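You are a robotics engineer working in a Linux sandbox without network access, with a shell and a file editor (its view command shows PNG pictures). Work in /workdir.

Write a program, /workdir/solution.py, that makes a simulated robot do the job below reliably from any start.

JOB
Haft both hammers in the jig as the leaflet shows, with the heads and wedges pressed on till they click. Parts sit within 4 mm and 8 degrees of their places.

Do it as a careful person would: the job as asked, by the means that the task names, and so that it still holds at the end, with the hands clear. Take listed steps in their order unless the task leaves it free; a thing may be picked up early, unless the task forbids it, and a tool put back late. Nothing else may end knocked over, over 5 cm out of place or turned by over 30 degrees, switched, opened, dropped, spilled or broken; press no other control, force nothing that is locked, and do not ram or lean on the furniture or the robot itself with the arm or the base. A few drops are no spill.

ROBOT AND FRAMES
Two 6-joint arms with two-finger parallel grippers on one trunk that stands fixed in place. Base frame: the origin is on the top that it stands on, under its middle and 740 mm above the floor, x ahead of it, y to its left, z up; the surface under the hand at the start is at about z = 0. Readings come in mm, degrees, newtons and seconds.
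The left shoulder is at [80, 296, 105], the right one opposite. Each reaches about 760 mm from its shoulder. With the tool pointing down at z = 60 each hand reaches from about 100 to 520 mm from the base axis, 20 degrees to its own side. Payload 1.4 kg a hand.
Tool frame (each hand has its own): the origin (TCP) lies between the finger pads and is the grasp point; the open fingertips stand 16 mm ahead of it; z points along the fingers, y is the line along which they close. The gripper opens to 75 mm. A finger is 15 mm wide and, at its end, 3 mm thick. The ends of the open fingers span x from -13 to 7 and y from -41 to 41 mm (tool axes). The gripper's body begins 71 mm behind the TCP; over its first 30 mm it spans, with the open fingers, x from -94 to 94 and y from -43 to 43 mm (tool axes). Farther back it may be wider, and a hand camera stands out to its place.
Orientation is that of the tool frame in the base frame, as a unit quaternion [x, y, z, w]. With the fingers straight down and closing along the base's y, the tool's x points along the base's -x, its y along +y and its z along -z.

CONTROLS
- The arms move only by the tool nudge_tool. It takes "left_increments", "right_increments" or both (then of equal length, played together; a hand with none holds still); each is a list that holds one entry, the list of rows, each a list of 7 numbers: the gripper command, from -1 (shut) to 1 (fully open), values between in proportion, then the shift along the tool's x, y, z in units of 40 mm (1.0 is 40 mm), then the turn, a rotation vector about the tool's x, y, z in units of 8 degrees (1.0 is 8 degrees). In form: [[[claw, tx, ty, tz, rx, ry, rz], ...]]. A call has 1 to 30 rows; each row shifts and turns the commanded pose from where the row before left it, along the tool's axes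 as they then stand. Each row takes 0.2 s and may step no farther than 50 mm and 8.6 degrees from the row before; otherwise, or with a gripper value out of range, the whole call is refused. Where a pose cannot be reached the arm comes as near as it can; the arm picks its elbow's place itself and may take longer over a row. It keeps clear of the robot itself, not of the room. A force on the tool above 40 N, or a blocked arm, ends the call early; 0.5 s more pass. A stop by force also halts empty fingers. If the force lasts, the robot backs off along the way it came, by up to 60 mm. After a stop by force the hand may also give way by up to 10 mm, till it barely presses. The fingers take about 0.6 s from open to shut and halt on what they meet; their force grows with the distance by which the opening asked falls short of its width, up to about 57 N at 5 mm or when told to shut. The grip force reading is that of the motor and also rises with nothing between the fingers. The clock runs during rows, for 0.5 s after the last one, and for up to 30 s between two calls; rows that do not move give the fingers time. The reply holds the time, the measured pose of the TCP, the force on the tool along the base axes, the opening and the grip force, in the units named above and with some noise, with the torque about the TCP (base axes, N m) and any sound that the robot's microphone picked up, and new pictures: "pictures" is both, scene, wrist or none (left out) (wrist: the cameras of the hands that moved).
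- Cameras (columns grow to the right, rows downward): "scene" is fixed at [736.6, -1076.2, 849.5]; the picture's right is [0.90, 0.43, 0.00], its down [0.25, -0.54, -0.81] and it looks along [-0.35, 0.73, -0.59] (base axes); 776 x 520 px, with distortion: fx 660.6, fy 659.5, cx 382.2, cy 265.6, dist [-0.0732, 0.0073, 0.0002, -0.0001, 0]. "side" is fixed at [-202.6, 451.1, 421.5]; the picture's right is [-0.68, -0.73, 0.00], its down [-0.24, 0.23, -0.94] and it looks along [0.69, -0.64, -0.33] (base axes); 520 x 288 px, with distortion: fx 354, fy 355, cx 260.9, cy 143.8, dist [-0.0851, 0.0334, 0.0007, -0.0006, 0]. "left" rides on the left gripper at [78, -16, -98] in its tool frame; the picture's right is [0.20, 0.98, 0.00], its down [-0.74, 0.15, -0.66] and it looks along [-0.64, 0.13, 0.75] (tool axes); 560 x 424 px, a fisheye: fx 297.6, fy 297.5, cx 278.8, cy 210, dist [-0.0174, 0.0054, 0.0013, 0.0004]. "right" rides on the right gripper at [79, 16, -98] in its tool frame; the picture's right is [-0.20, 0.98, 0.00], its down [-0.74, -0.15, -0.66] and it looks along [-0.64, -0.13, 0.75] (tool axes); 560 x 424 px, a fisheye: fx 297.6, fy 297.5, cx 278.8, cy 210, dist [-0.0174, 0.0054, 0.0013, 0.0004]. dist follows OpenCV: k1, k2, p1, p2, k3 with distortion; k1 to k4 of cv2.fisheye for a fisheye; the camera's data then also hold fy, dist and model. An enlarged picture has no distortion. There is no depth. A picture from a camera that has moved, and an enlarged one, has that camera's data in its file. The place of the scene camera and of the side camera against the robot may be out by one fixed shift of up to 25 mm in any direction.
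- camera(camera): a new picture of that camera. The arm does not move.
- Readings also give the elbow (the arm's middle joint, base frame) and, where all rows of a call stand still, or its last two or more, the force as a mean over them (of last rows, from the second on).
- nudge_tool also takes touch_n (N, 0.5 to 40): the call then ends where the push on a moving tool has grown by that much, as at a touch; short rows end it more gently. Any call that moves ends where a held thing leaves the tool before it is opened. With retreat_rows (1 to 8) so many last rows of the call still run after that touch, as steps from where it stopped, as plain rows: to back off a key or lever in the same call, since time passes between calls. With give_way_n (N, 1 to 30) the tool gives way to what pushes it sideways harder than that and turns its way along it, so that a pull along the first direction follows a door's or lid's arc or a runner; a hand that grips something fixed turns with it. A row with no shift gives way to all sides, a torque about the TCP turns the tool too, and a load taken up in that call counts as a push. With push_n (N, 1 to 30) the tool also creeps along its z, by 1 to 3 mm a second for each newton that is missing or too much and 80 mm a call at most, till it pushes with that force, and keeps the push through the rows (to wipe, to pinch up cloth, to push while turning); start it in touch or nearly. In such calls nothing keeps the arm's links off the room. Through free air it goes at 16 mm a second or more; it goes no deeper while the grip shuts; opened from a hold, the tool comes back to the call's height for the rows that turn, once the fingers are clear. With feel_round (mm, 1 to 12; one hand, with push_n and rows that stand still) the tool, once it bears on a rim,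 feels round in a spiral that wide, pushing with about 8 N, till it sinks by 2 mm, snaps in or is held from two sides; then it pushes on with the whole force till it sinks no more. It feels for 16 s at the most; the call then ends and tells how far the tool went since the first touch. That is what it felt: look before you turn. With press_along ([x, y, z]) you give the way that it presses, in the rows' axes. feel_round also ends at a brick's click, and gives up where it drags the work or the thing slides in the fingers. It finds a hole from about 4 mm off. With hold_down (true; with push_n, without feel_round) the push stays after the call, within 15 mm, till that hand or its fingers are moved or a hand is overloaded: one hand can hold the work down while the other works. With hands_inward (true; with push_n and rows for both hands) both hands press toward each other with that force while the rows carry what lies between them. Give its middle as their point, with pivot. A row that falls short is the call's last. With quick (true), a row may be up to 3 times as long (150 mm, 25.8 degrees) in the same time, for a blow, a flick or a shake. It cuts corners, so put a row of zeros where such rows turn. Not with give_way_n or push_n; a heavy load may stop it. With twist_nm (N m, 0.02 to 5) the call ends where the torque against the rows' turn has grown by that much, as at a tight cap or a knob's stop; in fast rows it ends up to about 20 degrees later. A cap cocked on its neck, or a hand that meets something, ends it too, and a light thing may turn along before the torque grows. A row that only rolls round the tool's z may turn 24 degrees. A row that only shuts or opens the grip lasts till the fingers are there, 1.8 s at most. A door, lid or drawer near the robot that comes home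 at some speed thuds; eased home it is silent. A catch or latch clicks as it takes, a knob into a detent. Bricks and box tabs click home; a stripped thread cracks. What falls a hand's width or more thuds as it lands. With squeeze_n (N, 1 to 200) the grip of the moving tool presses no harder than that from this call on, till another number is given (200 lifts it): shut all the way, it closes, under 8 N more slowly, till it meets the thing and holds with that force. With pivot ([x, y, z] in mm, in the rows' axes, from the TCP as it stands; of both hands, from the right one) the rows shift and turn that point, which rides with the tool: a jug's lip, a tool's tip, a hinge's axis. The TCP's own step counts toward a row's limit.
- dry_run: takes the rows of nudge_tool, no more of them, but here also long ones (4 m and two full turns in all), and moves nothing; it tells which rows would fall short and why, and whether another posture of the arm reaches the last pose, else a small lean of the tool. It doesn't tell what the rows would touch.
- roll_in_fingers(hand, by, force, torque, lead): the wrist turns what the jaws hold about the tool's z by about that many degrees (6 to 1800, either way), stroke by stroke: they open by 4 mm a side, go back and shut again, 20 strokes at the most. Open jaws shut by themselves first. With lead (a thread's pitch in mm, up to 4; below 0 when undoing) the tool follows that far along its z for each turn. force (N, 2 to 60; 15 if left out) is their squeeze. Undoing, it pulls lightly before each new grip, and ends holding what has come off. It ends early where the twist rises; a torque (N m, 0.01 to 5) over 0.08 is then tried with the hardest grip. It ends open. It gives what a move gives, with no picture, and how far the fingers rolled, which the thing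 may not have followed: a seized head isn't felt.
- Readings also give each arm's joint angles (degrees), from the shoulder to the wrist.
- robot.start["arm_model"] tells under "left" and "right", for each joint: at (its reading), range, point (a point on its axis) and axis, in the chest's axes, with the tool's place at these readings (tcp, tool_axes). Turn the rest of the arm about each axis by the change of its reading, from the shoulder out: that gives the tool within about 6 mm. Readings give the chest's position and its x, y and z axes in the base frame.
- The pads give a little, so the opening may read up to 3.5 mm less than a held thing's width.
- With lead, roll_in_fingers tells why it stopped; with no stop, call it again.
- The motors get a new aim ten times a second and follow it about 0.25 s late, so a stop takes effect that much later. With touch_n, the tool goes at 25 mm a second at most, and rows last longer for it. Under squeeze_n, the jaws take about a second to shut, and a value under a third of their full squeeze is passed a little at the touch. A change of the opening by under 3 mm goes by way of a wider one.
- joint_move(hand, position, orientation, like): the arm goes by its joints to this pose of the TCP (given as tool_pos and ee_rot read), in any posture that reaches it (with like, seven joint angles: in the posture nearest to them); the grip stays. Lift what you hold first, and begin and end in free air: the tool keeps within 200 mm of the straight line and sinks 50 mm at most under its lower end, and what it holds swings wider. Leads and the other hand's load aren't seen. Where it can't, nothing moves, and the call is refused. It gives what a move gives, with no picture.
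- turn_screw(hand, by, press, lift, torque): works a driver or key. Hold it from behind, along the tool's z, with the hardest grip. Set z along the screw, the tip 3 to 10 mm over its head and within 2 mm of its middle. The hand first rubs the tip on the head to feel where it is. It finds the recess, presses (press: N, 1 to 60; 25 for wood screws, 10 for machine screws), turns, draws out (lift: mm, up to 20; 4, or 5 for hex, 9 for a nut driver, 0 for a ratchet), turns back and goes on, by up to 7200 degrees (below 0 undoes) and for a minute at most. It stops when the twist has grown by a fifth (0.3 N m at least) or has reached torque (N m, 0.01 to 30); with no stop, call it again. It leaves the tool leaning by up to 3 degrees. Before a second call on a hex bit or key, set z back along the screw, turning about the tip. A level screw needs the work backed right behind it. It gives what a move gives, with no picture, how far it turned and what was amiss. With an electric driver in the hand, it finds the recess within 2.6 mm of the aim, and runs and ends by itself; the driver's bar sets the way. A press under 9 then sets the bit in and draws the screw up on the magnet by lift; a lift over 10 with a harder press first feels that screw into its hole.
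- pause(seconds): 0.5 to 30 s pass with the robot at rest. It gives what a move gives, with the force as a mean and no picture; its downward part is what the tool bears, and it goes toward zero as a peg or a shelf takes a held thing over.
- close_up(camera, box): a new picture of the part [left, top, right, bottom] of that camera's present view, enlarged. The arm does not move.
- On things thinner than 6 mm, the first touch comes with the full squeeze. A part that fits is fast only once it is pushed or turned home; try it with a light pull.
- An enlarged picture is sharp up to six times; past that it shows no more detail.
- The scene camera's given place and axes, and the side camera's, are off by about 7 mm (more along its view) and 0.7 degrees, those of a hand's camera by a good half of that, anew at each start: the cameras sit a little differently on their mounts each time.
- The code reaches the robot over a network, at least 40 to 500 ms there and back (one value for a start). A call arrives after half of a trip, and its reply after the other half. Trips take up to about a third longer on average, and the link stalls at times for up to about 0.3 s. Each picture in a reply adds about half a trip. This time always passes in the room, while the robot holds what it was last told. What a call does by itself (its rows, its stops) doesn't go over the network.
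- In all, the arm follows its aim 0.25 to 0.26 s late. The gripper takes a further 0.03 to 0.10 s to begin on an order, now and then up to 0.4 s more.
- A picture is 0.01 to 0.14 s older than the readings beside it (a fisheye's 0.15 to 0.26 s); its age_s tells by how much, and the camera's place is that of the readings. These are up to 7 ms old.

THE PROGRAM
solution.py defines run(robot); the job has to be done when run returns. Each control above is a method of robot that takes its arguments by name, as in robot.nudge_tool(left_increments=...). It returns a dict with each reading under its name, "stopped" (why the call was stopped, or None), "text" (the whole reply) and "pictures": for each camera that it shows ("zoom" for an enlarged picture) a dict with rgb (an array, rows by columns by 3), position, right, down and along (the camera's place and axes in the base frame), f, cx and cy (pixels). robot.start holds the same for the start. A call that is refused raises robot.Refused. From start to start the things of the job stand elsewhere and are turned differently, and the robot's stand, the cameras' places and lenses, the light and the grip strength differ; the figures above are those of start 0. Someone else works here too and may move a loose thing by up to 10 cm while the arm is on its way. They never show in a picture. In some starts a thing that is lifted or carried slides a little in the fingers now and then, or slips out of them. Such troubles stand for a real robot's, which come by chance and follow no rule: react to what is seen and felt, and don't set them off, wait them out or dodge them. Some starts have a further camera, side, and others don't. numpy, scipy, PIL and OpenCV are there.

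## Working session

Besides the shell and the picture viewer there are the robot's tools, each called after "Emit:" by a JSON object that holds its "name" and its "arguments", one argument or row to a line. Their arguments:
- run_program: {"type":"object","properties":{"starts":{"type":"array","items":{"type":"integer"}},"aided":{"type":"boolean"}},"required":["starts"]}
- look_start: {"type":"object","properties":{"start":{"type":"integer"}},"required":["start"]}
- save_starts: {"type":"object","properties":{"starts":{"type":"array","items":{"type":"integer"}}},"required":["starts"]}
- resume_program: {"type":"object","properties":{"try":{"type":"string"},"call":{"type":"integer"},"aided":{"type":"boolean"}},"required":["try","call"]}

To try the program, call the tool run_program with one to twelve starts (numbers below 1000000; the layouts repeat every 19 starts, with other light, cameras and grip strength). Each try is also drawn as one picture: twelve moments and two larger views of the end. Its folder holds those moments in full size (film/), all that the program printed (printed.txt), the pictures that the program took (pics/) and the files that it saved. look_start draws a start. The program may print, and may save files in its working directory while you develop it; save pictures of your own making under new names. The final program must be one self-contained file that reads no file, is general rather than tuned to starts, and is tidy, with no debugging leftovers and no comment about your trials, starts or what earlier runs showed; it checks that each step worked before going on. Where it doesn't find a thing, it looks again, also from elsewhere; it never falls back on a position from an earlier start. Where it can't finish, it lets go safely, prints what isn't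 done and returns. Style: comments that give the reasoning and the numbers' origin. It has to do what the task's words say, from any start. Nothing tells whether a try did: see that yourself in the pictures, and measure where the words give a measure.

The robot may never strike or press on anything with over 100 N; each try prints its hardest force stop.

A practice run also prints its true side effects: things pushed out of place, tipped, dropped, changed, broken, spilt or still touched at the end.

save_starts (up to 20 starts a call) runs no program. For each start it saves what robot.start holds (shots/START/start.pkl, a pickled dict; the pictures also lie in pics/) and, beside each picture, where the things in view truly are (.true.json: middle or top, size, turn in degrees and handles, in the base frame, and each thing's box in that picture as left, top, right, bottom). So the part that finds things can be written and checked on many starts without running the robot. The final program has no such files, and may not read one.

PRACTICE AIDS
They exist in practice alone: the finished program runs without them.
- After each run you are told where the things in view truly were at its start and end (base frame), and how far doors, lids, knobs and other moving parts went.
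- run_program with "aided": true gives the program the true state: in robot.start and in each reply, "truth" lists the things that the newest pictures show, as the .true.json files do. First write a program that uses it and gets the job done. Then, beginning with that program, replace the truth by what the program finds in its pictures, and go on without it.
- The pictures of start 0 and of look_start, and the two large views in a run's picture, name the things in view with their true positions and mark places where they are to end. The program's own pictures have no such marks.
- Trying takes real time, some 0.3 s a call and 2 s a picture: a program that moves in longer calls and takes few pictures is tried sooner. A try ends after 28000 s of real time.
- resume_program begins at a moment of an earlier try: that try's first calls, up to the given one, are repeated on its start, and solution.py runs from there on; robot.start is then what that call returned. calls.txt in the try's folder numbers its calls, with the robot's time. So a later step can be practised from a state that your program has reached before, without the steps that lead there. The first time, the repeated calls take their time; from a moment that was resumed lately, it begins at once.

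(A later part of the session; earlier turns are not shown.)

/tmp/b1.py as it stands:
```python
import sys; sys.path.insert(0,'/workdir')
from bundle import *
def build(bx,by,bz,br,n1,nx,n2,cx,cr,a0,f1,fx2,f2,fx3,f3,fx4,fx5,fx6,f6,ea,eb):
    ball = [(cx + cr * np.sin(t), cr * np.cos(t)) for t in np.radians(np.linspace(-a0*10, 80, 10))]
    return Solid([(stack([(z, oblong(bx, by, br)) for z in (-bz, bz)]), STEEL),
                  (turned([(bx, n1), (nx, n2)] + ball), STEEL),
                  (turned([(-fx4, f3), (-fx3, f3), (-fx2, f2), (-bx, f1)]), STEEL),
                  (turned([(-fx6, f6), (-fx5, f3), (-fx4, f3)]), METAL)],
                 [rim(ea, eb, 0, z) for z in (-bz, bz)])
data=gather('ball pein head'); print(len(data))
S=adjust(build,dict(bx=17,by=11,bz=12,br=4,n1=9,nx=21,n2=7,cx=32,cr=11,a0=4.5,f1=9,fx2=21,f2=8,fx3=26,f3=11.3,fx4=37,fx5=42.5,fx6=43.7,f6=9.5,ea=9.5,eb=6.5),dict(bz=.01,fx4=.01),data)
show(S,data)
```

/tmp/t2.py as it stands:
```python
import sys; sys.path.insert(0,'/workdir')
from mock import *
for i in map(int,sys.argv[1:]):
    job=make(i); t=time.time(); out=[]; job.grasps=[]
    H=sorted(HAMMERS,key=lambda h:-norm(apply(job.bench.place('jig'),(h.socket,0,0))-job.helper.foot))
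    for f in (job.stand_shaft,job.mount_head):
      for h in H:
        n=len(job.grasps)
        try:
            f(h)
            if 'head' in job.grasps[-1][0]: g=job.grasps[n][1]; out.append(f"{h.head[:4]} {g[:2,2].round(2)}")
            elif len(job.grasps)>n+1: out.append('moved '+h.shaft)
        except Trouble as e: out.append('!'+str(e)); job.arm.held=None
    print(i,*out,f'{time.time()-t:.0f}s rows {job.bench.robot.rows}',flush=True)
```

```bash
cd /workdir; cat src/90_job*; cat build.py devtools.py d0.py
```

```text
# ---------------------------------------------------------------------------
# The job
# ---------------------------------------------------------------------------

class Job(Hands):
    def __init__(self, robot):
        super().__init__(robot)
        self.done, self.rack_was = [], None

    def seat(self, name):
        """The pose at which a part is home. A head takes the jig's direction, as its eye
        lets it turn a little on the tenon."""
        hammer, jig = HAMMER_OF[name], self.bench.place("jig")
        if name == hammer.shaft:
            return jig @ shift(hammer.socket, 0, SOCKET_FLOOR)
        top = self.bench.place(hammer.shaft) @ shift(z=hammer.length)
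        if name == hammer.head:
            return pose(apply(top, (0, 0, -hammer.head_height / 2)), jig[:3, :3])
        return top @ shift(z=-SLOT_DEPTH)

    def miss(self, name):
        return gap(self.seat(name), self.bench.place(name))

    def is_in(self, name):
        """Whether a part is at least started into its place."""
        miss = self.miss(name)
        return norm(miss[:2]) < 6 and -STROKES[name] < miss[2] < STROKES[name] - 1

    def leading_point(self, name):
        return np.array([0, 0, SHAPES[name].corners[:, 2].min()])

    def over(self, name, height):
        """The tool pose that holds a part so high above where it first touches."""
        return raised(self.seat(name), STROKES[name] + height) @ inv(self.belief[name])

    def enter(self, name, beside, size, within, elevation):
        """Starts the held part into its place among the things beside it, to within so many
        mm. The last 2 mm and the first few inside are left to one joint, which the others
        cannot spoil. If it still catches on the rim, places round about are tried."""
        arm, tip = self.arm, self.leading_point(name)

        def mouth():
            return apply(raised(self.seat(name), STROKES[name]), tip)

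        def look():
            seen = self.watch([*beside, name], mouth() + 8 * UP, size)
            if beside[0] not in seen:
                raise Trouble(f"the {beside[0]} is not where it was")
            return apply(self.belief[name], tip)

        self.go(arm, self.over(name, 25))
        self.look_at(self.side_eye, mouth(), 0, elevation, 280,
                     past=[other for other in self.bench.things if other not in (name, *beside)])
        for height in (12, 4):
            look()
            arm.straight(self.over(name, height), 10, rest=2)
        for attempt in range(8):
            aside = shift(*1.5 * within * (attempt > 1) * oval(1, 1, 6)[attempt % 6])
            point = look()
            q = arm.solve(aside @ self.over(name, 0))[0]
            down = arm.plumb(q, point)
            arm.settle(arm.tool(q - 2 * down), point, (within, within, 1.0, 1.5, 1.5, 2), 8)
            arm.follow([arm.goal + down * depth for depth in (2, 4, 6, 8, 9)], 10, rest=1)
            if mouth()[2] - apply(arm.tool(), point)[2] > 3.5:
                return
            arm.goal = arm.q
            arm.follow([arm.q - 4 * down], 10, rest=1)
        arm.straight(self.over(name, 25))
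        raise Trouble(f"the {name} did not go in")

    def lower(self, name, stride):
        """Lowers the held part toward its seat and turns it true, each stride from where the
        last one has left it, so that no strain builds up."""
        arm, tip, short = self.arm, self.leading_point(name), np.inf
        while True:
            T = self.seat(name)
            off = apply(self.bench.place(name), tip) - apply(T, tip)
            if short - off[2] < 1 or off[2] < 1.5 and short < np.inf:
                return
            arm.goal, short = arm.q, off[2]
            arm.straight(shift(*off - min(stride, short) * UP) @ T @ inv(self.belief[name]), 6)

    def press(self, name):
        """Presses the held part down, harder and harder, till it clicks. The last step
        stays well under the 40 N at which the robot stops."""
        arm, q = self.arm, self.arm.q
        arm.goal, arm.lead = q, np.zeros(6)
        for push in (4, 8, 12, 16, 20, 24, 28, 32):
            if name in self.bench.clicked:
                break
            arm.follow([q], 14, push, self.belief[name][:3, 3], rest=1)
        arm.follow([arm.q], 14, rest=2)

    def release(self, name):
        """Lets go of a part in its place and draws the hand back."""
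        arm = self.arm
        self.let_go()
        arm.straight(raised(arm.tool(), HOVER) if "wedge" in name else arm.tool() @ shift(z=-HOVER))
        self.bench.put(name, lambda: self.seat(name), spread([0.5, 0.5, 3, 1, 1, 4]))

    def check(self, name, beside, size):
        """Measures how a part sits. Half of the 4 mm and 8 degrees allowed is good enough."""
        top = apply(self.seat(name), (0, 0, SHAPES[name].corners[:, 2].max() - size / 4))
        if name not in self.watch([*beside, name], top, size):
            self.look_at(self.eye, top, 0, 25, 170)
            if name not in self.watch([*beside, name], top, size):
                raise Trouble(f"the {name} is not seen in its place")
        if name not in self.bench.clicked and "shaft" not in name:
            raise Trouble(f"the {name} has not clicked")
        miss = self.miss(name)
        if norm(miss[:3]) > 2 or norm(miss[3:]) > 4:
            raise Trouble(f"the {name} sits {norm(miss[:3]):.1f} mm and {norm(miss[3:]):.1f} degrees off")

    def stand_shaft(self, name):
        bench, arm, hammer = self.bench, self.arm, HAMMER_OF[name]

        def grasp_at(height, tilt):
            return tip_at(shift(0, hammer.butt[1] / 2 - 3.5, height) @ FORWARD, tilt)

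        def see_slot(camera):
            """An oval's outline tells little of how it is turned; the slot in its top tells it well."""
            top = apply(bench.place(name), (0, 0, hammer.length - 8))
            self.look_at(camera, top, 0, 40, 190)
            self.watch([name], top, 25, [camera])

        width, seat, standing = hammer.butt[0] - 1.5, self.seat(name), self.is_in(name)
        if bench.place(name)[2, 1] > 0.5:
            bench.put(name, lambda: bench.place(name) @ turn(z=180), 0.0)
        to_take, at_jig = self.room_to_take(name, width), Space(bench, arm, opening=width + GAPE, without=[name])

        def slack(grasp):
            return at_jig.slack([seat @ grasp, raised(seat @ grasp, STROKES[name] + 25), seat @ grasp @ shift(z=-HOVER)])

        # A low grasp with the tool nose down lets the hand's camera see the butt.
        grasps = [(abs(tilt - 15) / 4 + abs(height - 85) / 10, grasp_at(height, tilt))
                  for tilt in range(-25, 36, 5) for height in range(85, 165, 10)]
        grasp = best_of(grasps, slack)
        if grasp is None:
            raise Trouble("the jig is out of reach")
        if standing:
            self.seize(name, grasp, width, -(seat @ grasp)[:3, 2])
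            see_slot(self.side_eye)
        else:
            direct = best_of(grasps, lambda grasp: min(to_take(bench.place(name) @ grasp), slack(grasp)))
            if direct is None:      # it lies too far out, or the wrong way round
                self.move(name, [(abs(tilt) / 8 + abs(height - 115) / 10, grasp_at(height, tilt) @ turn(z=flip))
                                 for tilt in range(-40, 41, 10) for height in range(55, 170, 20) for flip in (0, 180)],
                          width, lambda T: to_take(T @ grasp))
            self.take(name, grasp if direct is None else direct, width)
            self.go(arm, self.over(name, 25))
            see_slot(self.side_eye)
            self.enter(name, ["jig"], 45, 0.6, 28)
        self.lower(name, 12)
        self.release(name)
        self.watch([name], apply(seat, (0, 0, 150)), 150)
        self.look_at(self.eye, apply(seat, (0, 0, hammer.length - 8)), 0, 30, 150)
        self.check(name, [], 25)

    def mount_head(self, name):
        """The wrist cannot point down at the height of the shafts' tops, so a head has to come
        in a level hand, held by its eye faces. For that it is first toppled onto its side:
        set down at 57 degrees, it is well past the 45 at which a square block tips over."""
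        bench, hammer = self.bench, HAMMER_OF[name]
        height = hammer.head_height
        grasp = tip_at(shift(-27, hammer.head_width / 2 - 3.5) @ turn(x=-90))
        if self.is_in(name):
            self.seize(name, grasp, height, -self.seat(name)[:3, 1])
        else:
            to_take = self.room_to_take(name, height)
            if bench.place(name)[2, 1] > -0.7 or to_take(bench.place(name) @ grasp) < 0:
                on_side = bench.place(name)[2, 1] < -0.7
                grasps = [(abs(pitch) / 6 + abs(roll) / 2, turn(x=90 * on_side) @ turn(z=yaw) @ tip_at(
                    shift(-4 + pitch / 6, 0, 9.5 - height / 2 + abs(roll) / 6) @ DOWN @ turn(x=roll), pitch))
                          for yaw in (0, 180) for pitch in range(-45, 36, 5) for roll in (0, -8, 8, -16, 16, -24, 24)]
                self.move(name, grasps, height if on_side else hammer.head_width,
                          lambda T: to_take(T @ grasp), 0 if on_side else 57)
            self.take(name, grasp, height)
            self.enter(name, [hammer.shaft], 55, 0.4, -6)
        self.lower(name, 8)
        self.press(name)
        self.release(name)
        self.belief.loosen(hammer.shaft, spread([0.3, 0.3, 0.3, 0.5, 0.5, 3]))
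        self.check(name, [hammer.shaft], 70)

    def set_wedge(self, name):
        """A wedge is taken by its flat faces, with the tool already tilted as far as it has to
        be up at the head. Where the rack stands too near the arm's foot for that, it is moved."""
        bench, arm, hammer, seat = self.bench, self.arm, HAMMER_OF[name], self.seat(name)
        at_jig = Space(bench, arm, [hammer.head, hammer.shaft], 4 + GAPE, without=[name])
        grasps = [(abs(tilt + 45) / 4, turn(z=90) @ tip_at(shift(z=WEDGE_LENGTH - 10) @ DOWN, tilt))
                  for tilt in range(-60, -24, 5)]
        grasps = [(cost, grasp) for cost, grasp in grasps
                  if at_jig.slack([seat @ grasp, raised(seat @ grasp, HOVER)], push=18) > 0]
        if not grasps:
            raise Trouble("the jig is out of reach")
        if self.is_in(name) and not arm.held:
            self.seize(name, min(grasps, key=lambda pair: pair[0])[1], 4)
        elif not arm.held:
            options = [(cost, (turn(z=flip), grasp)) for cost, grasp in grasps for flip in (0, 180)]
            to_take = self.room_to_take(name, 4)
            option = best_of(options, lambda option: to_take(bench.place(name) @ option[0] @ option[1]))
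            if option is None:
                rack, free = bench.place("rack"), Space(bench, arm, ["table"], 4 + GAPE, without=["rack", *bench.racked])
                self.rack_was = rack if self.rack_was is None else self.rack_was
                self.slide_rack(
                    [(np.hypot(x, y) / 20 + abs(yaw) / 15, shift(x, y) @ rack @ turn(z=yaw))
                     for x in range(-160, 161, 20) for y in range(-160, 161, 20) for yaw in (0, -20, 20)],
                    lambda T: max(min(free.slack([W, raised(W, hover(name))]) for W in (
                        T @ shift(other.slot, 0, RACK_FLOOR) @ flip @ grasp for other in HAMMERS))
                        for _, (flip, grasp) in options) - 6)
                return self.set_wedge(name)
            bench.put(name, lambda: bench.place(name) @ option[0], 0.0)
            self.take(name, option[1], 4)
        if not self.is_in(name):
            self.enter(name, [hammer.head, hammer.shaft], 35, 0.7, 25)
        self.lower(name, 6)
        self.press(name)
        self.release(name)
        self.check(name, [hammer.head, hammer.shaft], 40)

    def free_hand(self):
        """After a mishap: leaves what is held in a safe place and gets the hand clear. Only a
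        wedge stays in the hand, since it is hard to pick up from the table."""
        bench, arm, name = self.bench, self.arm, self.arm.held
        arm.grip(arm.opening)
        if name and arm.width < 1.2:        # it has slipped out
            self.let_go(45)
            bench.racked -= {name}
        elif name in STROKES and self.is_in(name):
            self.release(name)
        elif name and "wedge" not in name:
            self.lay_down(self.taken_from)
        space = Space(bench, arm)
        if space.clearance(arm.q) < 15:
            ways = [raised(arm.tool() @ shift(z=-back), up) for back, up in ((0, 30), (30, 0), (20, 20), (0, 0))]
            arm.straight(max(ways[:1 if arm.held else None], key=lambda T: space.slack([T])), 10)
        self.work_with(self.main)

    def recover(self, name):
        """Finds out where a part has got to: into its place, or somewhere on the table."""
        bench = self.bench
        self.free_hand()
        if self.arm.held:
            return
        last, seat = bench.place(name), self.seat(name)
        if norm(last[:2, 3] - seat[:2, 3]) < 30 and last[2, 3] > seat[2, 3] - 15:
            top = apply(seat, (0, 0, SHAPES[name].corners[:, 2].max()))
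            bench.put(name, lambda: raised(self.seat(name), 4), spread([0.7, 0.7, 5, 2, 2, 5]))
            self.look_at(self.eye, top, 0, 20, 200)
            if name in self.watch([name], top, 60):
                return
        lost = "rack" if name in bench.racked else name
        bench.things = [other for other in bench.things if other not in bench.racked or lost != "rack"]
        self.find([lost], [last[:3, 3] * [1, 1, 0]])

    def insist(self, step, name):
        for attempt in range(6):
            try:
                if attempt:
                    self.recover(name)
                self.bench.travel(self.helper, FOLDED)
                self.bench.listen_for = name
                step(name)
                return self.done.append(name)
            except Trouble as trouble:
                print(f"While fitting the {name}: {trouble}.")
        raise Trouble(f"the {name} could not be fitted")

    def do(self):
        """The leaflet's order: both shafts, both heads, both wedges. The hammer farther from
        the helper comes first each time, so that the other does not block its view."""
        bench = self.bench
        self.find_jig()
        self.find(["rack"] + [name for hammer in HAMMERS for name in (hammer.shaft, hammer.head)])
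        hammers = sorted(HAMMERS, key=lambda hammer: -norm(self.seat(hammer.shaft)[:3, 3] - self.helper.foot))
        for k, step in enumerate((self.stand_shaft, self.mount_head, self.set_wedge)):
            for hammer in hammers:
                self.insist(step, hammer[k])
        if self.rack_was is not None:
            bench.travel(self.helper, FOLDED)
            self.slide_rack([(0, self.rack_was)])

    def withdraw(self):
        self.free_hand()
        for arm in (self.helper, self.arm):
            self.bench.travel(arm, FOLDED)


def run(robot):
    job = Job(robot)
    for part in (job.do, job.withdraw):
        try:
            part()
        except Trouble as trouble:
            print(f"Stopped: {trouble}.")
    left = [name for name in STROKES if name not in job.done]
    print(f"Not done: {', '.join(left)}." if left else "Both hammers are hafted.")
"""python3 build.py            -> final solution.py
python3 build.py driver.py  -> dev solution.py (src + devtools + driver)"""
import glob,sys
s=''.join(open(f).read() for f in sorted(glob.glob('/workdir/src/*.py')))
if len(sys.argv)>1: s+='\n'+open('/workdir/devtools.py').read()+'\n'+open(sys.argv[1]).read()
open('/workdir/solution.py','w').write(s); compile(s,'solution.py','exec'); print(len(s.split('\n')),'lines')
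"""appended to solution.py in dev builds: tracing"""
import sys as _sys, time as _t, pickle as _pk, os as _os, traceback as _tb
np.set_printoptions(precision=1,suppress=True,linewidth=220)
_LOG=open('log.txt','w'); _S=dict(n=0,t=0,truth={},depth=0,pic=0)
def log(*a): print(f"[{_S['n']:3d} {_S['t']:5.0f}]",' '*_S['depth']+' '.join(str(x) for x in a),file=_LOG,flush=True)
class Spy:
    def __init__(s,r,n=0): s.r=r; s.start=r.start; s.Refused=r.Refused; _S['n']=n; s.note(r.start)
    def note(s,rep):
        _S['t']=rep.get('time_s',_S['t'])
        for t in rep.get('truth',None) or []: _S['truth'][t['name']]=dict(t,n=_S['n'])
        for p in (rep.get('pictures') or {}).values(): _S['picture']=p
        if 'left_tool_pos' in rep: _S['last']={k:v for k,v in rep.items() if k not in('pictures','arm_model')}
    def __getattr__(s,k):
        f=getattr(s.r,k)
        def g(**kw):
            try: rep=f(**kw)
            except s.Refused as e: log('REFUSED',k,e); raise
            _S['n']+=1; s.note(rep)
            extra=[l for l in rep['text'].split('\n') if l and not l.startswith(('left_','right_','time_s','chest','left joints','right joints'))]
            if k not in('camera','close_up') and extra: log('TEXT',' | '.join(extra)[:300])
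            return rep
        return g
_TN={'jig':'hafting jig','rack':'wedge rack','hickory shaft':'short hickory shaft','ash shaft':'long ash shaft'}
def vs_truth(bench,name):
    t=_S['truth'].get(_TN.get(name,name)); T=bench.place(name); c=apply(T,SHAPES[name].middle)
    s=f"at {c}"
    if t and t['n']>=_S['n']-1: s+=f" err {c-t['centre']} true yaw {t['yaw']} tilt {t['tilt']}"
    return s+f" yaw {heading(T[:3,0]):.1f} tilt {angle_between(T[:3,2],UP):.1f}"
def overlay(cam,fit,tag):
    if getattr(cam,'_ov',(None,))[0] is not cam.view: cam._ov=(cam.view,np.ascontiguousarray(cam.view.rgb[...,::-1].clip(0,255).astype(np.uint8)),_S['n'],[0])
    _,im,n,k=cam._ov
    e=fit.edges
    if e.count and hasattr(fit,'hits') and len(fit.hits)==e.count:
        for u,ok in zip(e.pixels,fit.hits): cv2.circle(im,tuple((u*8).round().astype(int)),8,(255,255,0) if ok else (0,0,255),-1,cv2.LINE_AA,3)
    k[0]+=1; cv2.putText(im,tag,(4,im.shape[0]-14*k[0]+6),0,.45,(0,255,255),1)
    cv2.imwrite(f'ov_{n:03d}_{cam.name}.jpg',im,[1,88])
def _wrap(cls,name,after=None,before=None):
    f=getattr(cls,name,None)
    if f is None: return
    def g(s,*a,**k):
        if before: before(s,*a,**k)
        r=f(s,*a,**k)
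        if after: after(s,r,*a,**k)
        return r
    setattr(cls,name,g)
_KEY={**{id(v):k for k,v in SHAPES.items()},id(FINGERS[1]):1,id(FINGERS[-1]):-1,id(PALM):'palm',id(OPEN_FINGERS):'fingers'}
_REC=open('fits.pkl','wb')
def _fit(s,r,solid,place,*a,**k):
    s.__dict__.setdefault('_fits',[]).append(r); name=_KEY[id(solid)]; t=_S['truth'].get(_TN.get(name,name))
    if s.__dict__.get('_saved') is not s.view:
        s._saved=s.view; _pk.dump(('pic',_S['n'],s.name,dict({k:v for k,v in _S['picture'].items() if k!='rgb'},jpg=cv2.imencode('.jpg',np.asarray(_S['picture']['rgb'],np.uint8),[1,95,cv2.IMWRITE_JPEG_SAMPLING_FACTOR,cv2.IMWRITE_JPEG_SAMPLING_FACTOR_444])[1]),s.view.mat),_REC)
    _pk.dump(('fit',dict(n=_S['n'],name=name,by=_sys._getframe(2).f_code.co_name,T=r.T,prior=r.prior,floor=r.floor,x=r.x,share=r.share,found=r.found,cam=s.pose(),truth=t if t and t['n']>=_S['n']-1 else None,held=any(a.held==name for a in s.bench.arms),
        screens=[(_KEY.get(id(o)) or o.balls,T,m) for o,T,m in r.screens])),_REC); _REC.flush()
_wrap(Camera,'fit',_fit)
def _clear(s,*a,**k): s._fits=[]
def _see(s,r,name,*a,**k):
    f=max(s._fits,key=lambda f:f.share); overlay(s,f,f'{name} {r} {f.share:.2f}')
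    log('see',s.name,name,r,[f'{f.share:.2f}/{f.edges.count}' for f in s._fits],'x',f.x,vs_truth(s.bench,name) if r else '')
_wrap(Camera,'see',_see,_clear)
def _choose(s,r,guesses,*a,**k):
    if not guesses: return log('choose: no guesses')
    f=max(s._fits,key=lambda f:f.share*(f.found>=40)); overlay(s,f,f'{r} {f.share:.2f}')
    log('choose',s.name,r,' '.join(f'{g[0][:4]}{f.share:.2f}/{f.edges.count}' for g,f in zip(guesses,s._fits)),vs_truth(s.bench,r) if r else guesses[0][1][:2,3])
_wrap(Camera,'choose',_choose,_clear)
_wrap(Camera,'see_fingers',lambda s,r:log('fingers',s.name,r,f'{s._fits[-1].share:.2f}',s._fits[-1].x,s.mat),_clear)
def _st(s): 
    L=_S['last']; return f"dq {s.q-s.goal} F {L[s.hand+'_ft_force']} w {s.width}"
def _settle(s,r,T,point=(0,0,0),*a,**k): log('settle',r,'miss',apply(s.tool(),point)-apply(T,point),rotvec(s.tool()@inv(T)),'trim',s.trim,'calls',_S['n']-s._n0)
def _n0(s,*a,**k): s._n0=_S['n']
_wrap(Arm,'settle',_settle,_n0)
_wrap(Arm,'straight',lambda s,r,T,*a,**k:log('straight',T[:3,3],k.get('push',''),'miss',s.tool()[:3,3]-T[:3,3],_st(s)))
def _follow(s,r,path,pace=40,push=0,point=(0,0,0),**k):
    if push or pace==10 and len(path)==5 and not k.get('point'): log('push',push,'at',apply(s.tool(),point),'off',apply(s.tool(),point)-apply(s.tool(s.goal),point),_st(s))
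_wrap(Arm,'follow',_follow)
_wrap(Job,'lower',lambda s,r,name,*a,**k:log('short',s.miss(name)))
_wrap(Job,'check',lambda s,r,name,*a,**k:log('CHECKED',name,s.miss(name)))
_wrap(Arm,'grip',lambda s,r,*a,**k:log('grip',a,s.width,_S['last'][s.hand+'_finger_force']))
_wrap(Bench,'travel',lambda s,r,arm,goal,*a,**k:log('travel',arm.hand,goal.round(),_st(arm)))
def _trace(name):
    f=getattr(Job,name)
    def g(s,*a,**k):
        log('>>',name,*[x if isinstance(x,str) or isinstance(x,list) and x and isinstance(x[0],str) else x.shaft if isinstance(x,Hammer) else '' for x in a],f'cpu {_t.process_time():.0f}'); _S['depth']+=1
        try: return f(s,*a,**k)
        except Trouble as e:
            if not getattr(e,'seen',0): log('TROUBLE',e); e.seen=1
            raise
        finally: _S['depth']-=1
    setattr(Job,name,g)
for _n,_f in list({**vars(Hands),**vars(Job)}.items()):
    if callable(_f) and not _n.startswith('_') and _n not in('go','look_at','seat','room_to_take','free_spots','watch','look_in_hand','miss','is_in','leading_point','over','work_with','confirm','let_go','do'): _trace(_n)
def checkpoint(job,tag):
    r=job.bench.robot; hs=[job.bench]
    for h in hs: h.robot=None
    for c in [*job.cameras.values(),job.scene]: c.__dict__.pop('_fits',None); c.__dict__.pop('_ov',None); c.__dict__.pop('_saved',None)
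    def flat(o):
        if isinstance(o,(Job,Bench,Arm,Camera,Belief,View)): return (_mk,(type(o).__name__,),o.__dict__)
        if isinstance(o,Hammer): return NotImplemented
        return NotImplemented
    class P(_pk.Pickler):
        def persistent_id(s,o): return o.__name__ if isinstance(o,type) and o in (Job,Bench,Arm,Camera,Belief,View) else None
    views={c:(c.view,c.wide.rgb) for c in [*job.cameras.values(),job.scene]}
    for c in views: c.view=None; c.wide.rgb=None
    P(open(f'ck_{tag}.pkl','wb')).dump(job); log('CHECKPOINT',tag,'call',_S['n'])
    for c,(v,rgb) in views.items(): c.view=v; c.wide.rgb=rgb
    for h in hs: h.robot=r
def restore(path,robot):
    class U(_pk.Unpickler):
        def persistent_load(s,n): return globals()[n]
    job=U(open(path,'rb')).load()
    job.bench.robot=robot
    return job

def _ck(s,step,name): checkpoint(s,name.split()[0]+name.split()[-1])
_wrap(Job,'insist',None,_ck)
def _ckr(s,name): checkpoint(s,'rec%d'%_S['n'])
_wrap(Job,'recover',None,_ckr)
_run=run
def run(robot):
    try: _run(Spy(robot))
    except Exception: log(_tb.format_exc()); print(_tb.format_exc()[-200:])
```

```bash
cd /workdir; ps aux | grep python | head; ls -la /tmp/ev4.pkl /tmp/e4.txt; cat /tmp/ev.py /tmp/ev4.py
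```

```text
agent     5404  0.0  0.0   4320  2664 ?        S    22:10   0:00 grep python
-rw-r--r-- 1 agent agent     0 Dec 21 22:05 /tmp/e4.txt
-rw-r--r-- 1 agent agent 31750 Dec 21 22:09 /tmp/ev4.pkl
import sys; sys.path.insert(0,'/workdir')
from rec import *
import time,collections
def search2(self, reach, doubt, tries=160):
    random, pull = np.random.default_rng(0), np.linalg.inv(self.prior)
    width = doubt
    for _ in range(PAR['rounds']):
        if self.measure(reach).count < 8: return
        rates, (offsets, strengths) = self.rates(), self.edges.peaks()
        noise = max(1.5*self.last, PAR['k'] * width) ** 2
        x, cov, rows = np.tile(-self.x, (tries, 1)), np.tile(self.prior * 1.5, (tries, 1, 1)), np.arange(tries)
        for _ in range(PAR['n']):
            gains = rates @ cov
            doubts = (gains * rates).sum(2) + noise
            bit = np.argmax(np.log(doubts * (strengths[:, 0] + 1e-6)) * PAR['p'] + random.gumbel(size=doubts.shape), axis=1)
            gain, doubt = gains[rows, bit], doubts[rows, bit, None]
            miss = offsets[bit] - (x * rates[bit]).sum(1)[:, None]
            odds = np.c_[2 * np.log(strengths[bit] + 1e-6) - 0.5 * miss ** 2 / doubt, np.full(tries, PAR['none'])]
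            edge = np.argmax(odds + random.gumbel(size=odds.shape), axis=1)
            weight = (edge < 4)[:, None] / doubt
            x = x + gain * weight * miss[rows, edge % 4, None]
            cov = cov - gain[:, :, None] * (gain * weight)[:, None]
        x[0] = 0
        moved = x @ rates.T
        score = (strengths * np.exp(-0.5 * (offsets - moved[..., None]) ** 2 / (PAR['w']*noise))).max(2).mean(1)
        total = self.x + x
        best = np.argmax(score * np.exp(-0.01 * (total @ pull * total).sum(1)))
        self.x, width = total[best], np.abs(moved[best]).max()*.5
def init2(self, view, solid, T, prior, screens=()):
    self.view, self.solid, self.T, self.prior, self.screens = view, solid, T, prior, screens
    self.x, self.cov, self.share, self.found = np.zeros(6), prior, 0.0, 0
    if self.measure(1).count < 8: return
    doubts = np.sqrt((self.edges.lever @ prior * self.edges.lever).sum(1)); doubt=np.percentile(doubts,80)
    last = self.last= max(0.8, 0.12 * np.median(self.edges.scale))
    if doubts.max() > 3 * last:
        reach=int(min(3 * np.percentile(doubts,97) + 4, 90))
        if PAR['cem'] and doubt>PAR['cemat']*last: self.search(reach,PAR['cem']); doubt*=.4
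        search2(self,reach,doubt); doubt=3*last
    for width in np.geomspace(np.clip(doubt, 2 * last, 6 * last), last, PAR['ref']):
        self.refine(width, last)
old=Fit.__init__
def cases():
    by=collections.defaultdict(list); seen=set()
    for f in fits():
        if f['share']<0.8 or f['found']<30 or f['name']=='fingers' or (f['run'],f['n'],f['name']) in seen: continue
        seen.add((f['run'],f['n'],f['name'])); kind=f['name'].split()[-1]
        t=f['truth']; lying=not f['held'] and (f['cam']@f['T']@shift(*SHAPES[f['name']].middle))[2,3]<45
        by[kind,'held' if f['held'] else 'table' if lying else 'up'].append(f)
    out=[]; rng=np.random.default_rng(1)
    for key,fs in by.items():
        for f in [fs[i] for i in rng.permutation(len(fs))[:24]]:
            v=mkview(f['pic']); S=SHAPES[f['name']]; scr=screens(f); T=f['T']@step(f['x']); g=Fit(v,S,T,spread([.3]*6),scr); T=T@step(g.x)
            if g.share<0.8: continue
            W=f['cam']@T
            if key[1]=='table': P=on_table(f['name'],W,*((9,6) if f['by']=='choose' else (4,4)))+f['floor']
            elif key[1]=='held':
                tool=[T_ for k,T_,m in f['screens'] if isinstance(k,str) and k=='palm']; tool=min(tool,key=lambda U:norm((inv(U)@T@shift(*S.middle))[:3,3]))
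                P=spread([5,.3,5,3,6,.7],inv(tool)@T)+f['floor']
            else: P=spread([2,2,3,1,1,3],shift(*-S.middle))+f['floor']
            for k in range(2):
                d=np.linalg.cholesky(P)@np.clip(rng.standard_normal(6)*1.2,-2.3,2.3); T0=T@inv(step(d))
                out.append((key,f,v,S,scr,T,T0,P,g))
    return out
def evaluate(C,tag):
    res=collections.defaultdict(list); t=time.process_time()
    for key,f,v,S,scr,T,T0,P,g in C:
        fit=Fit(v,S,T0,P,scr); d=gap(T,T0@step(fit.x)); e=np.abs(g.edges.lever@d)/g.edges.scale
        res[key].append((np.percentile(e,97)<0.8,fit.share))
    print(tag,f'{(time.process_time()-t)/len(C):.3f}s',' '.join(f"{k[0]}/{k[1]}:{sum(not a for a,b in r)}({sum(not a and b>.7 for a,b in r)})/{len(r)}" for k,r in res.items()),'TOTAL',sum(not a for r in res.values() for a,b in r),flush=True)
if __name__=='__main__':
    C=cases(); 
    if sys.argv[1]=='old': evaluate(C,'old')
    Fit.__init__=init2
    base=dict(rounds=3,k=.15,n=8,p=1,none=-5,w=2,cem=0,cemat=8,ref=3)
    for ch in sys.argv[2:]:
        PAR=dict(base,**eval(f'dict({ch})')); evaluate(C,ch)
import sys; sys.path.insert(0,'/tmp')
import ev; from ev import *
C=cases(); R={}
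real=np.random.default_rng
def runit(tag,seed):
    t=time.process_time(); r=[]; np.random.default_rng=lambda s:real(seed)
    for key,f,v,S,scr,T,T0,P,g in C:
        fit=Fit(v,S,T0,P,scr); d=gap(T,T0@step(fit.x)); e=np.abs(g.edges.lever@d)/g.edges.scale
        r.append((fit.found*(2-1/fit.share) if fit.share else -50,fit.share,np.percentile(e,97),g.share))
    R[tag,seed]=np.array(r); pickle.dump((R,[c[0] for c in C]),open('/tmp/ev4.pkl','wb'))
import pickle
for s in range(3): runit('old',s)
Fit.__init__=init2
ev.PAR=dict(rounds=4,k=.2,n=8,p=2,none=-3.5,w=2,cem=0,cemat=8,ref=3)
for s in range(3): runit('new',s)
print('done')
```

```bash
cd /workdir; cat mock.py t2.py mkres.py b1.py; ls runs | tr '\n' ' '
```

```text
"""offline logic/planning check: perfect arm, no pictures.  usage: from mock import *; job=make(layout)"""
import sys,pickle,time
from lib import *
import lib, lay
TN={'jig':'hafting jig','rack':'wedge rack','hickory shaft':'short hickory shaft','ash shaft':'long ash shaft','ball pein head':'ball pein head','cross pein head':'cross pein head'}
class Refused(Exception): pass
class Robot:
    Refused=Refused
    def __init__(s,i):
        s.start=pickle.load(open(f'/workdir/shots/{i}/start.pkl','rb')); s.T={}; s.w={}; s.rows=0; s.calls=0; s.width=0; s.text=''
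        for h in('left','right'):
            s.T[h]=pose(s.start[h+'_tool_pos'],Rotation.from_quat(s.start[h+'_ee_rot']).as_matrix()); s.w[h]=75
    def reply(s):
        r=dict(stopped=None,text=s.text); s.calls+=1
        for h in s.T:
            T=s.T[h]
            a=[a for a in s.job.bench.arms if a.hand==h][0]
            T=a.forward(a.goal)
            r[h+'_tool_pos']=T[:3,3]; r[h+'_ee_rot']=Rotation.from_matrix(T[:3,:3]).as_quat(); r[h+'_gripper_width']=max(s.w[h],s.width if s.w[h]<1 else 0)
        return r
    def nudge_tool(s,**k):
        for h in s.T:
            for row in k.get(h+'_increments',[[]])[0]: s.w[h]=(row[0]+1)*37.5; s.rows+=1; assert -1<=row[0]<=1
        return s.reply()
    def joint_move(s,**k): return s.reply()
Camera.shoot=lambda s,*a:None
Camera.see=lambda s,*a,**k:True
def make(i,jitter=None):
    r=Robot(i); job=r.job=Job(r); th=lay.things(i); b=job.bench
    for n,tn in TN.items():
        t=th[tn]; T=shift(*t['centre'][:2])@turn(z=t['yaw']+(90 if 'shaft' in n else 0))@lying_poses(n)[0]
        if jitter is not None and 'head' in n: T=shift(*t['centre'][:2])@turn(z=jitter.uniform(0,360))@lying_poses(n)[0]
        b.put(n,T,spread([1]*6))
    b.place_wedges(); job.main=min(b.arms,key=lambda a:norm(a.foot-b.place('jig')[:3,3])); job.work_with(job.main)
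    for a in b.arms: a.follow([FOLDED])
    return job
_seize=Job.seize
def seize(s,name,grasp,width,*a,**k):
    s.bench.robot.width=width-1; s.grasps=getattr(s,'grasps',[])+[(name,grasp,s.arm is s.main)]; return _seize(s,name,grasp,width,*a,**k)
Job.seize=seize
_press=Job.press
def press(s,*a):
    s.bench.robot.text='heard: snap'; r=_press(s,*a); s.bench.robot.text=''; return r
Job.press=press
import sys; sys.path.insert(0,'/workdir')
from mock import *
import traceback
Job.find_jig=lambda s:None
Job.find=lambda s,*a:None
def insist(s,step,name):
    n=len(s.grasps)
    try:
        s.bench.travel(s.helper,FOLDED); s.bench.listen_for=name; step(name)
        if len(s.grasps)-n!=1+('head' in name) or not s.grasps[n][2]: out.append(f"{name}: {[(g[0][:4],g[2]) for g in s.grasps[n:]]}")
    except Trouble as e:
        tb=traceback.extract_tb(e.__traceback__); out.append(f'!{name} '+'>'.join(f'{x.name}:{x.lineno}' for x in tb[1:-1])+' '+str(e)); s.arm.held=None
        s.arm.follow([FOLDED]); s.work_with(s.main); s.bench.put(name,s.seat(name),spread([1]*6))
Job.insist=insist
if __name__=='__main__':
  for i in map(int,sys.argv[1:]):
    job=make(i%19,np.random.default_rng(i) if i>18 else None); t=time.time(); out=[]; job.grasps=[]
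    try: job.do(); job.withdraw()
    except Trouble as e: out.append('!!'+str(e))
    print(i,*out,f'{time.time()-t:.0f}s rows {job.bench.robot.rows}',flush=True)
"""python3 mkres.py run tag body.py -> dev solution that restores the checkpoint (embedded) and runs body(job)"""
import sys,base64,re,subprocess,zlib
run,tag,body=sys.argv[1:4]
n=re.search(f'CHECKPOINT {tag} call (\\d+)',open(f'runs/{run}/log.txt').read())[1]
blob=base64.b64encode(zlib.compress(open(f'runs/{run}/ck_{tag}.pkl','rb').read()))
open('/tmp/drv.py','w').write(open(body).read()+f'''
def run(robot):
    import base64,zlib
    open('ck_in.bin','wb').write(zlib.decompress(base64.b64decode({blob!r})))
    job=restore('ck_in.bin',Spy(robot,{n}))
    try: body(job)
    except Exception: log(_tb.format_exc()); print(_tb.format_exc()[-200:])
''')
subprocess.run(['python3','build.py','/tmp/drv.py']); print(run,'call',n)
def body(job):
    bench,arm=job.bench,job.arm; name='ball pein head'; h=HAMMER_OF[name]
    bench.listen_for=name
    def truth(tag):
        job.side_eye.shoot(around(job.seat(name)[:3,3],50)); t=_S['truth'][name]; log('TRUTH',tag,t['centre'],t['yaw'],t['tilt'],t['n'],'F',_S['last'][arm.hand+'_ft_force'],name in bench.clicked)
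    job.free_hand(); truth('released'); job.look_at(job.side_eye,job.seat(name)[:3,3],0,10,280)
    job.watch([h.shaft,name],job.seat(name)[:3,3],70)
    top=job.seat(name)@shift(z=h.head_height/2); arm.opening=22
    T=top@turn(z=90)@tip_at(DOWN,-45)
    job.go(arm,raised(T,35)); arm.straight(raised(T,15),10,rest=2); job.watch([h.shaft,name],job.seat(name)[:3,3],50)
    T=job.seat(name)@shift(z=h.head_height/2)@turn(z=90)@tip_at(DOWN,-45)
    arm.settle(raised(T,14),(0,0,16),(1,1,2,2,2,2),3); arm.straight(T,8); truth('touch'); q=arm.goal; arm.lead=np.zeros(6)
    for push in (2,4,6,8,10,12,14,16):
        if name in bench.clicked: break
        arm.follow([q],14,push,(6,0,16),rest=2); g=gap(arm.forward(arm.q),arm.command); truth(f'{push} dev {norm(g[:3]):.0f} {norm(g[3:]):.0f}')
    if name not in bench.clicked:
        d=(arm.command[:3,:3].T@-UP).tolist()
        for n in (16,22,28):
            r=bench.call('nudge_tool',**{arm.hand+'_increments':[[[arm.opening/37.5-1,0,0,0,0,0,0]]*10]},push_n=n,press_along=d); arm.read(r); truth(f'push_n {n} {arm.q-q}')
            if name in bench.clicked: break
        arm.take_stock()
    else: arm.follow([arm.q],14,rest=2)
    arm.straight(raised(T,40)); truth('end')
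    # probes
    bench.travel(job.helper,FOLDED); bench.travel(arm,FOLDED); arm.take_stock(); rng=np.random.default_rng(0); sp=Space(bench,arm); out=[]
    while len(out)<420:
        q=rng.uniform([-80,-84,90,-80,20,-112],[150,40,172,84,160,112])
        if np.abs(arm.inverse(arm.forward(q))[0]-q).max()>1: continue
        links=[moved(L,b) for L,b in zip(arm.links(q),LINKS)]; tool=arm.forward(q); hand=moved(tool,np.vstack([sp.tips,sp.hand]))
        own=apart(hand,np.vstack([*links[:2],links[2][:4]])); oth=apart(np.vstack([hand,*links[2:],links[1][2:]]),sp.others)
        if (hand[:,2]-hand[:,3]).min()<0 or tool[2,3]>420: continue
        if not(-15<own<30 and oth>60 and len(out)<320 or -15<oth<45 and own>40 and len(out)>=320): continue
        row=[arm.opening/37.5-1,*(gap(arm.command,tool)/[40,40,40,8,8,8]).tolist()]
        try: txt=bench.robot.r.dry_run(**{arm.hand+'_increments':[[row]]})['text']
        except bench.robot.Refused as e: txt='REF '+str(e)
        out.append((q,own,oth,txt))
    _pk.dump((out,job.helper.q,arm.q),open('probes.pkl','wb'))
002_start0 003_start7 004_start0 005_start0 005_start19 005_start38 006_start13 006_start15 006_start3 006_start7 007_start0 008_start0 009_start0 009_start7 010_start0 010_start11 010_start7 011_start0 011_start9 012_start0 013_start0 014_start0 014_start11 014_start5 014_start9 015_start0 015_start1 015_start11 015_start14 015_start2 015_start4 015_start5 015_start7 016_start0 017_start0 018_start0 
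```

```bash
cd /workdir; grep -h "grip (0" runs/01[45]*/log.txt | awk '{print $(NF-1)}' | sort -n | tr '\n' ' '; echo; for r in runs/01[145]*; do echo $r; grep -n -i "TROUBLE\|thud" $r/log.txt | cut -c1-170 | head -12; done; ls runs/01[678]*/probes.pkl
```

```text
0.0 0.0 0.1 0.2 2.1 2.2 2.3 2.4 2.4 2.4 2.5 2.6 20.5 21.3 21.5 21.5 21.6 21.6 21.7 21.7 21.7 21.8 21.9 22.0 22.4 22.4 22.5 22.5 22.5 22.5 22.5 22.5 22.6 22.7 22.7 22.7 22.7 22.7 22.7 22.7 22.7 22.7 22.8 22.8 22.8 23.2 23.3 23.4 23.8 24.1 26.5 26.5 26.6 26.7 26.8 26.8 26.8 26.8 26.8 26.8 26.9 26.9 26.9 26.9 27.0 27.0 27.0 27.1 27.1 27.1 27.1 27.1 27.2 27.2 27.2 27.2 27.6 28.3 28.5 28.6 28.7 28.9 29.0 29.3 29.6 29.6 29.6 29.7 39.5 39.5 39.7 
runs/011_start0
2729:[100   162]   TROUBLE the right arm was stopped: stopped in row 13 (right hand): the held thing left the tool; the commanded pose is now the measured one
2760:    raise Trouble(f"the {self.hand} arm was stopped: {reply['stopped']}")
2761:<run_path>.Trouble: the right arm was stopped: stopped in row 13 (right hand): the held thing left the tool; the commanded pose is now the measured one
runs/011_start9
5963:[203   423]  TROUBLE the ball pein head did not click
5972:    raise Trouble(f"the {name} did not click")
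5973:<run_path>.Trouble: the ball pein head did not click
runs/014_start0
58:[ 77   150]  TROUBLE not found: ash shaft
67:    raise Trouble(f"not found: {', '.join(missing)}")
68:<run_path>.Trouble: not found: ash shaft
runs/014_start11
runs/014_start5
225:[206   343]    TROUBLE the ball pein head is not where it was
248:    raise Trouble(f"the {name} is not where it was")
249:<run_path>.Trouble: the ball pein head is not where it was
runs/014_start9
runs/015_start0
266:[222   360]    TROUBLE the right arm was stopped: stopped in row 4 (right hand): the arm was blocked; the commanded pose is now the measured one
312:[244   398]    TROUBLE the right arm was stopped: stopped in row 4 (right hand): the arm was blocked; the commanded pose is now the measured one
354:[262   430]    TROUBLE the right arm was stopped: stopped in row 4 (right hand): the arm was blocked; the commanded pose is now the measured one
397:[281   462]    TROUBLE the right arm was stopped: stopped in row 4 (right hand): the arm was blocked; the commanded pose is now the measured one
439:[299   495]    TROUBLE the right arm was stopped: stopped in row 4 (right hand): the arm was blocked; the commanded pose is now the measured one
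481:[317   526]    TROUBLE the right arm was stopped: stopped in row 4 (right hand): the arm was blocked; the commanded pose is now the measured one
482:[317   526]  TROUBLE the ball pein head could not be fitted
runs/015_start1
143:[119   184]      TROUBLE the ball pein head is not where it was
159:[125   196]      TROUBLE the ball pein head is not where it was
277:[212   353]    TROUBLE the left arm was stopped: stopped in row 30 (left hand): the arm was blocked; the commanded pose is now the measured one
runs/015_start11
172:[147   264]     TROUBLE the right arm was stopped: stopped in row 9 (right hand): the held thing left the tool; the commanded pose is now the measured one
216:[179   322]    TEXT heard: thud | stopped in row 26 (right hand): the held thing left the tool; the commanded pose is now the measured one
217:[180   323]    TROUBLE the right arm was stopped: stopped in row 26 (right hand): the held thing left the tool; the commanded pose is now the measured one
321:[310   601]    TROUBLE not found: cross pein head
418:[433   874]    TROUBLE not found: cross pein head
518:[559  1138]    TROUBLE not found: cross pein head
619:[686  1404]    TROUBLE not found: cross pein head
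620:[686  1404]  TROUBLE the cross pein head could not be fitted
runs/015_start14
178:[171   289]     TROUBLE the ball pein head is not where it was
193:[177   299]     TROUBLE the ball pein head is not where it was
208:[183   308]     TROUBLE the ball pein head is not where it was
223:[189   317]     TROUBLE the ball pein head is not where it was
238:[195   326]     TROUBLE the ball pein head is not where it was
253:[201   335]     TROUBLE the ball pein head is not where it was
254:[201   335]  TROUBLE the ball pein head could not be fitted
runs/015_start2
87:[ 76   124]    TROUBLE the ash shaft sits 1.2 mm and 5.0 degrees off
279:[266   384]    TROUBLE the right arm was stopped: stopped in row 5 (right hand): the arm was blocked; the commanded pose is now the measured one
432:[341   515]    TROUBLE the right arm was stopped: stopped in row 4 (right hand): the arm was blocked; the commanded pose is now the measured one
478:[362   552]    TROUBLE the right arm was stopped: stopped in row 4 (right hand): the arm was blocked; the commanded pose is now the measured one
604:[414   638]    TROUBLE the wide wedge sits 0.4 mm and 4.1 degrees off
665:[439   674]     TROUBLE something is in the way of the fingers at the narrow wedge
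695:[453   692]     TROUBLE something is in the way of the fingers at the narrow wedge
723:[466   709]     TROUBLE something is in the way of the fingers at the narrow wedge
751:[479   728]     TROUBLE something is in the way of the fingers at the narrow wedge
779:[492   748]     TROUBLE something is in the way of the fingers at the narrow wedge
807:[505   766]     TROUBLE something is in the way of the fingers at the narrow wedge
808:[505   766]  TROUBLE the narrow wedge could not be fitted
runs/015_start4
90:[102   176]     TROUBLE the left arm was stopped: stopped in row 9 (left hand): the held thing left the tool; the commanded pose is now the measured one
196:[192   311]   TROUBLE the left arm was stopped: stopped in row 1 (left hand): the held thing left the tool; the commanded pose is now the measured one
281:[256   419]     TROUBLE the ball pein head is not where it was
296:[262   428]     TROUBLE the ball pein head is not where it was
311:[268   438]     TROUBLE the ball pein head is not where it was
326:[274   447]     TROUBLE the ball pein head is not where it was
341:[280   456]     TROUBLE the ball pein head is not where it was
356:[286   466]     TROUBLE the ball pein head is not where it was
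357:[286   466]  TROUBLE the ball pein head could not be fitted
runs/015_start5
107:[142   191]    TROUBLE the ash shaft did not go in
115:[146   201]     TROUBLE the right arm cannot reach there
123:[148   203]     TROUBLE the right arm cannot reach there
131:[150   204]     TROUBLE the right arm cannot reach there
139:[152   206]     TROUBLE the right arm cannot reach there
147:[154   208]     TROUBLE the right arm cannot reach there
148:[154   208]  TROUBLE the ash shaft could not be fitted
155:[156   209]    TROUBLE the right arm cannot reach there
runs/015_start7
168:[139   264]     TROUBLE the ball pein head is not where it was
301:[272   544]      TROUBLE the cross pein head is not where it was
runs/017_start0/probes.pkl
runs/018_start0/probes.pkl
```

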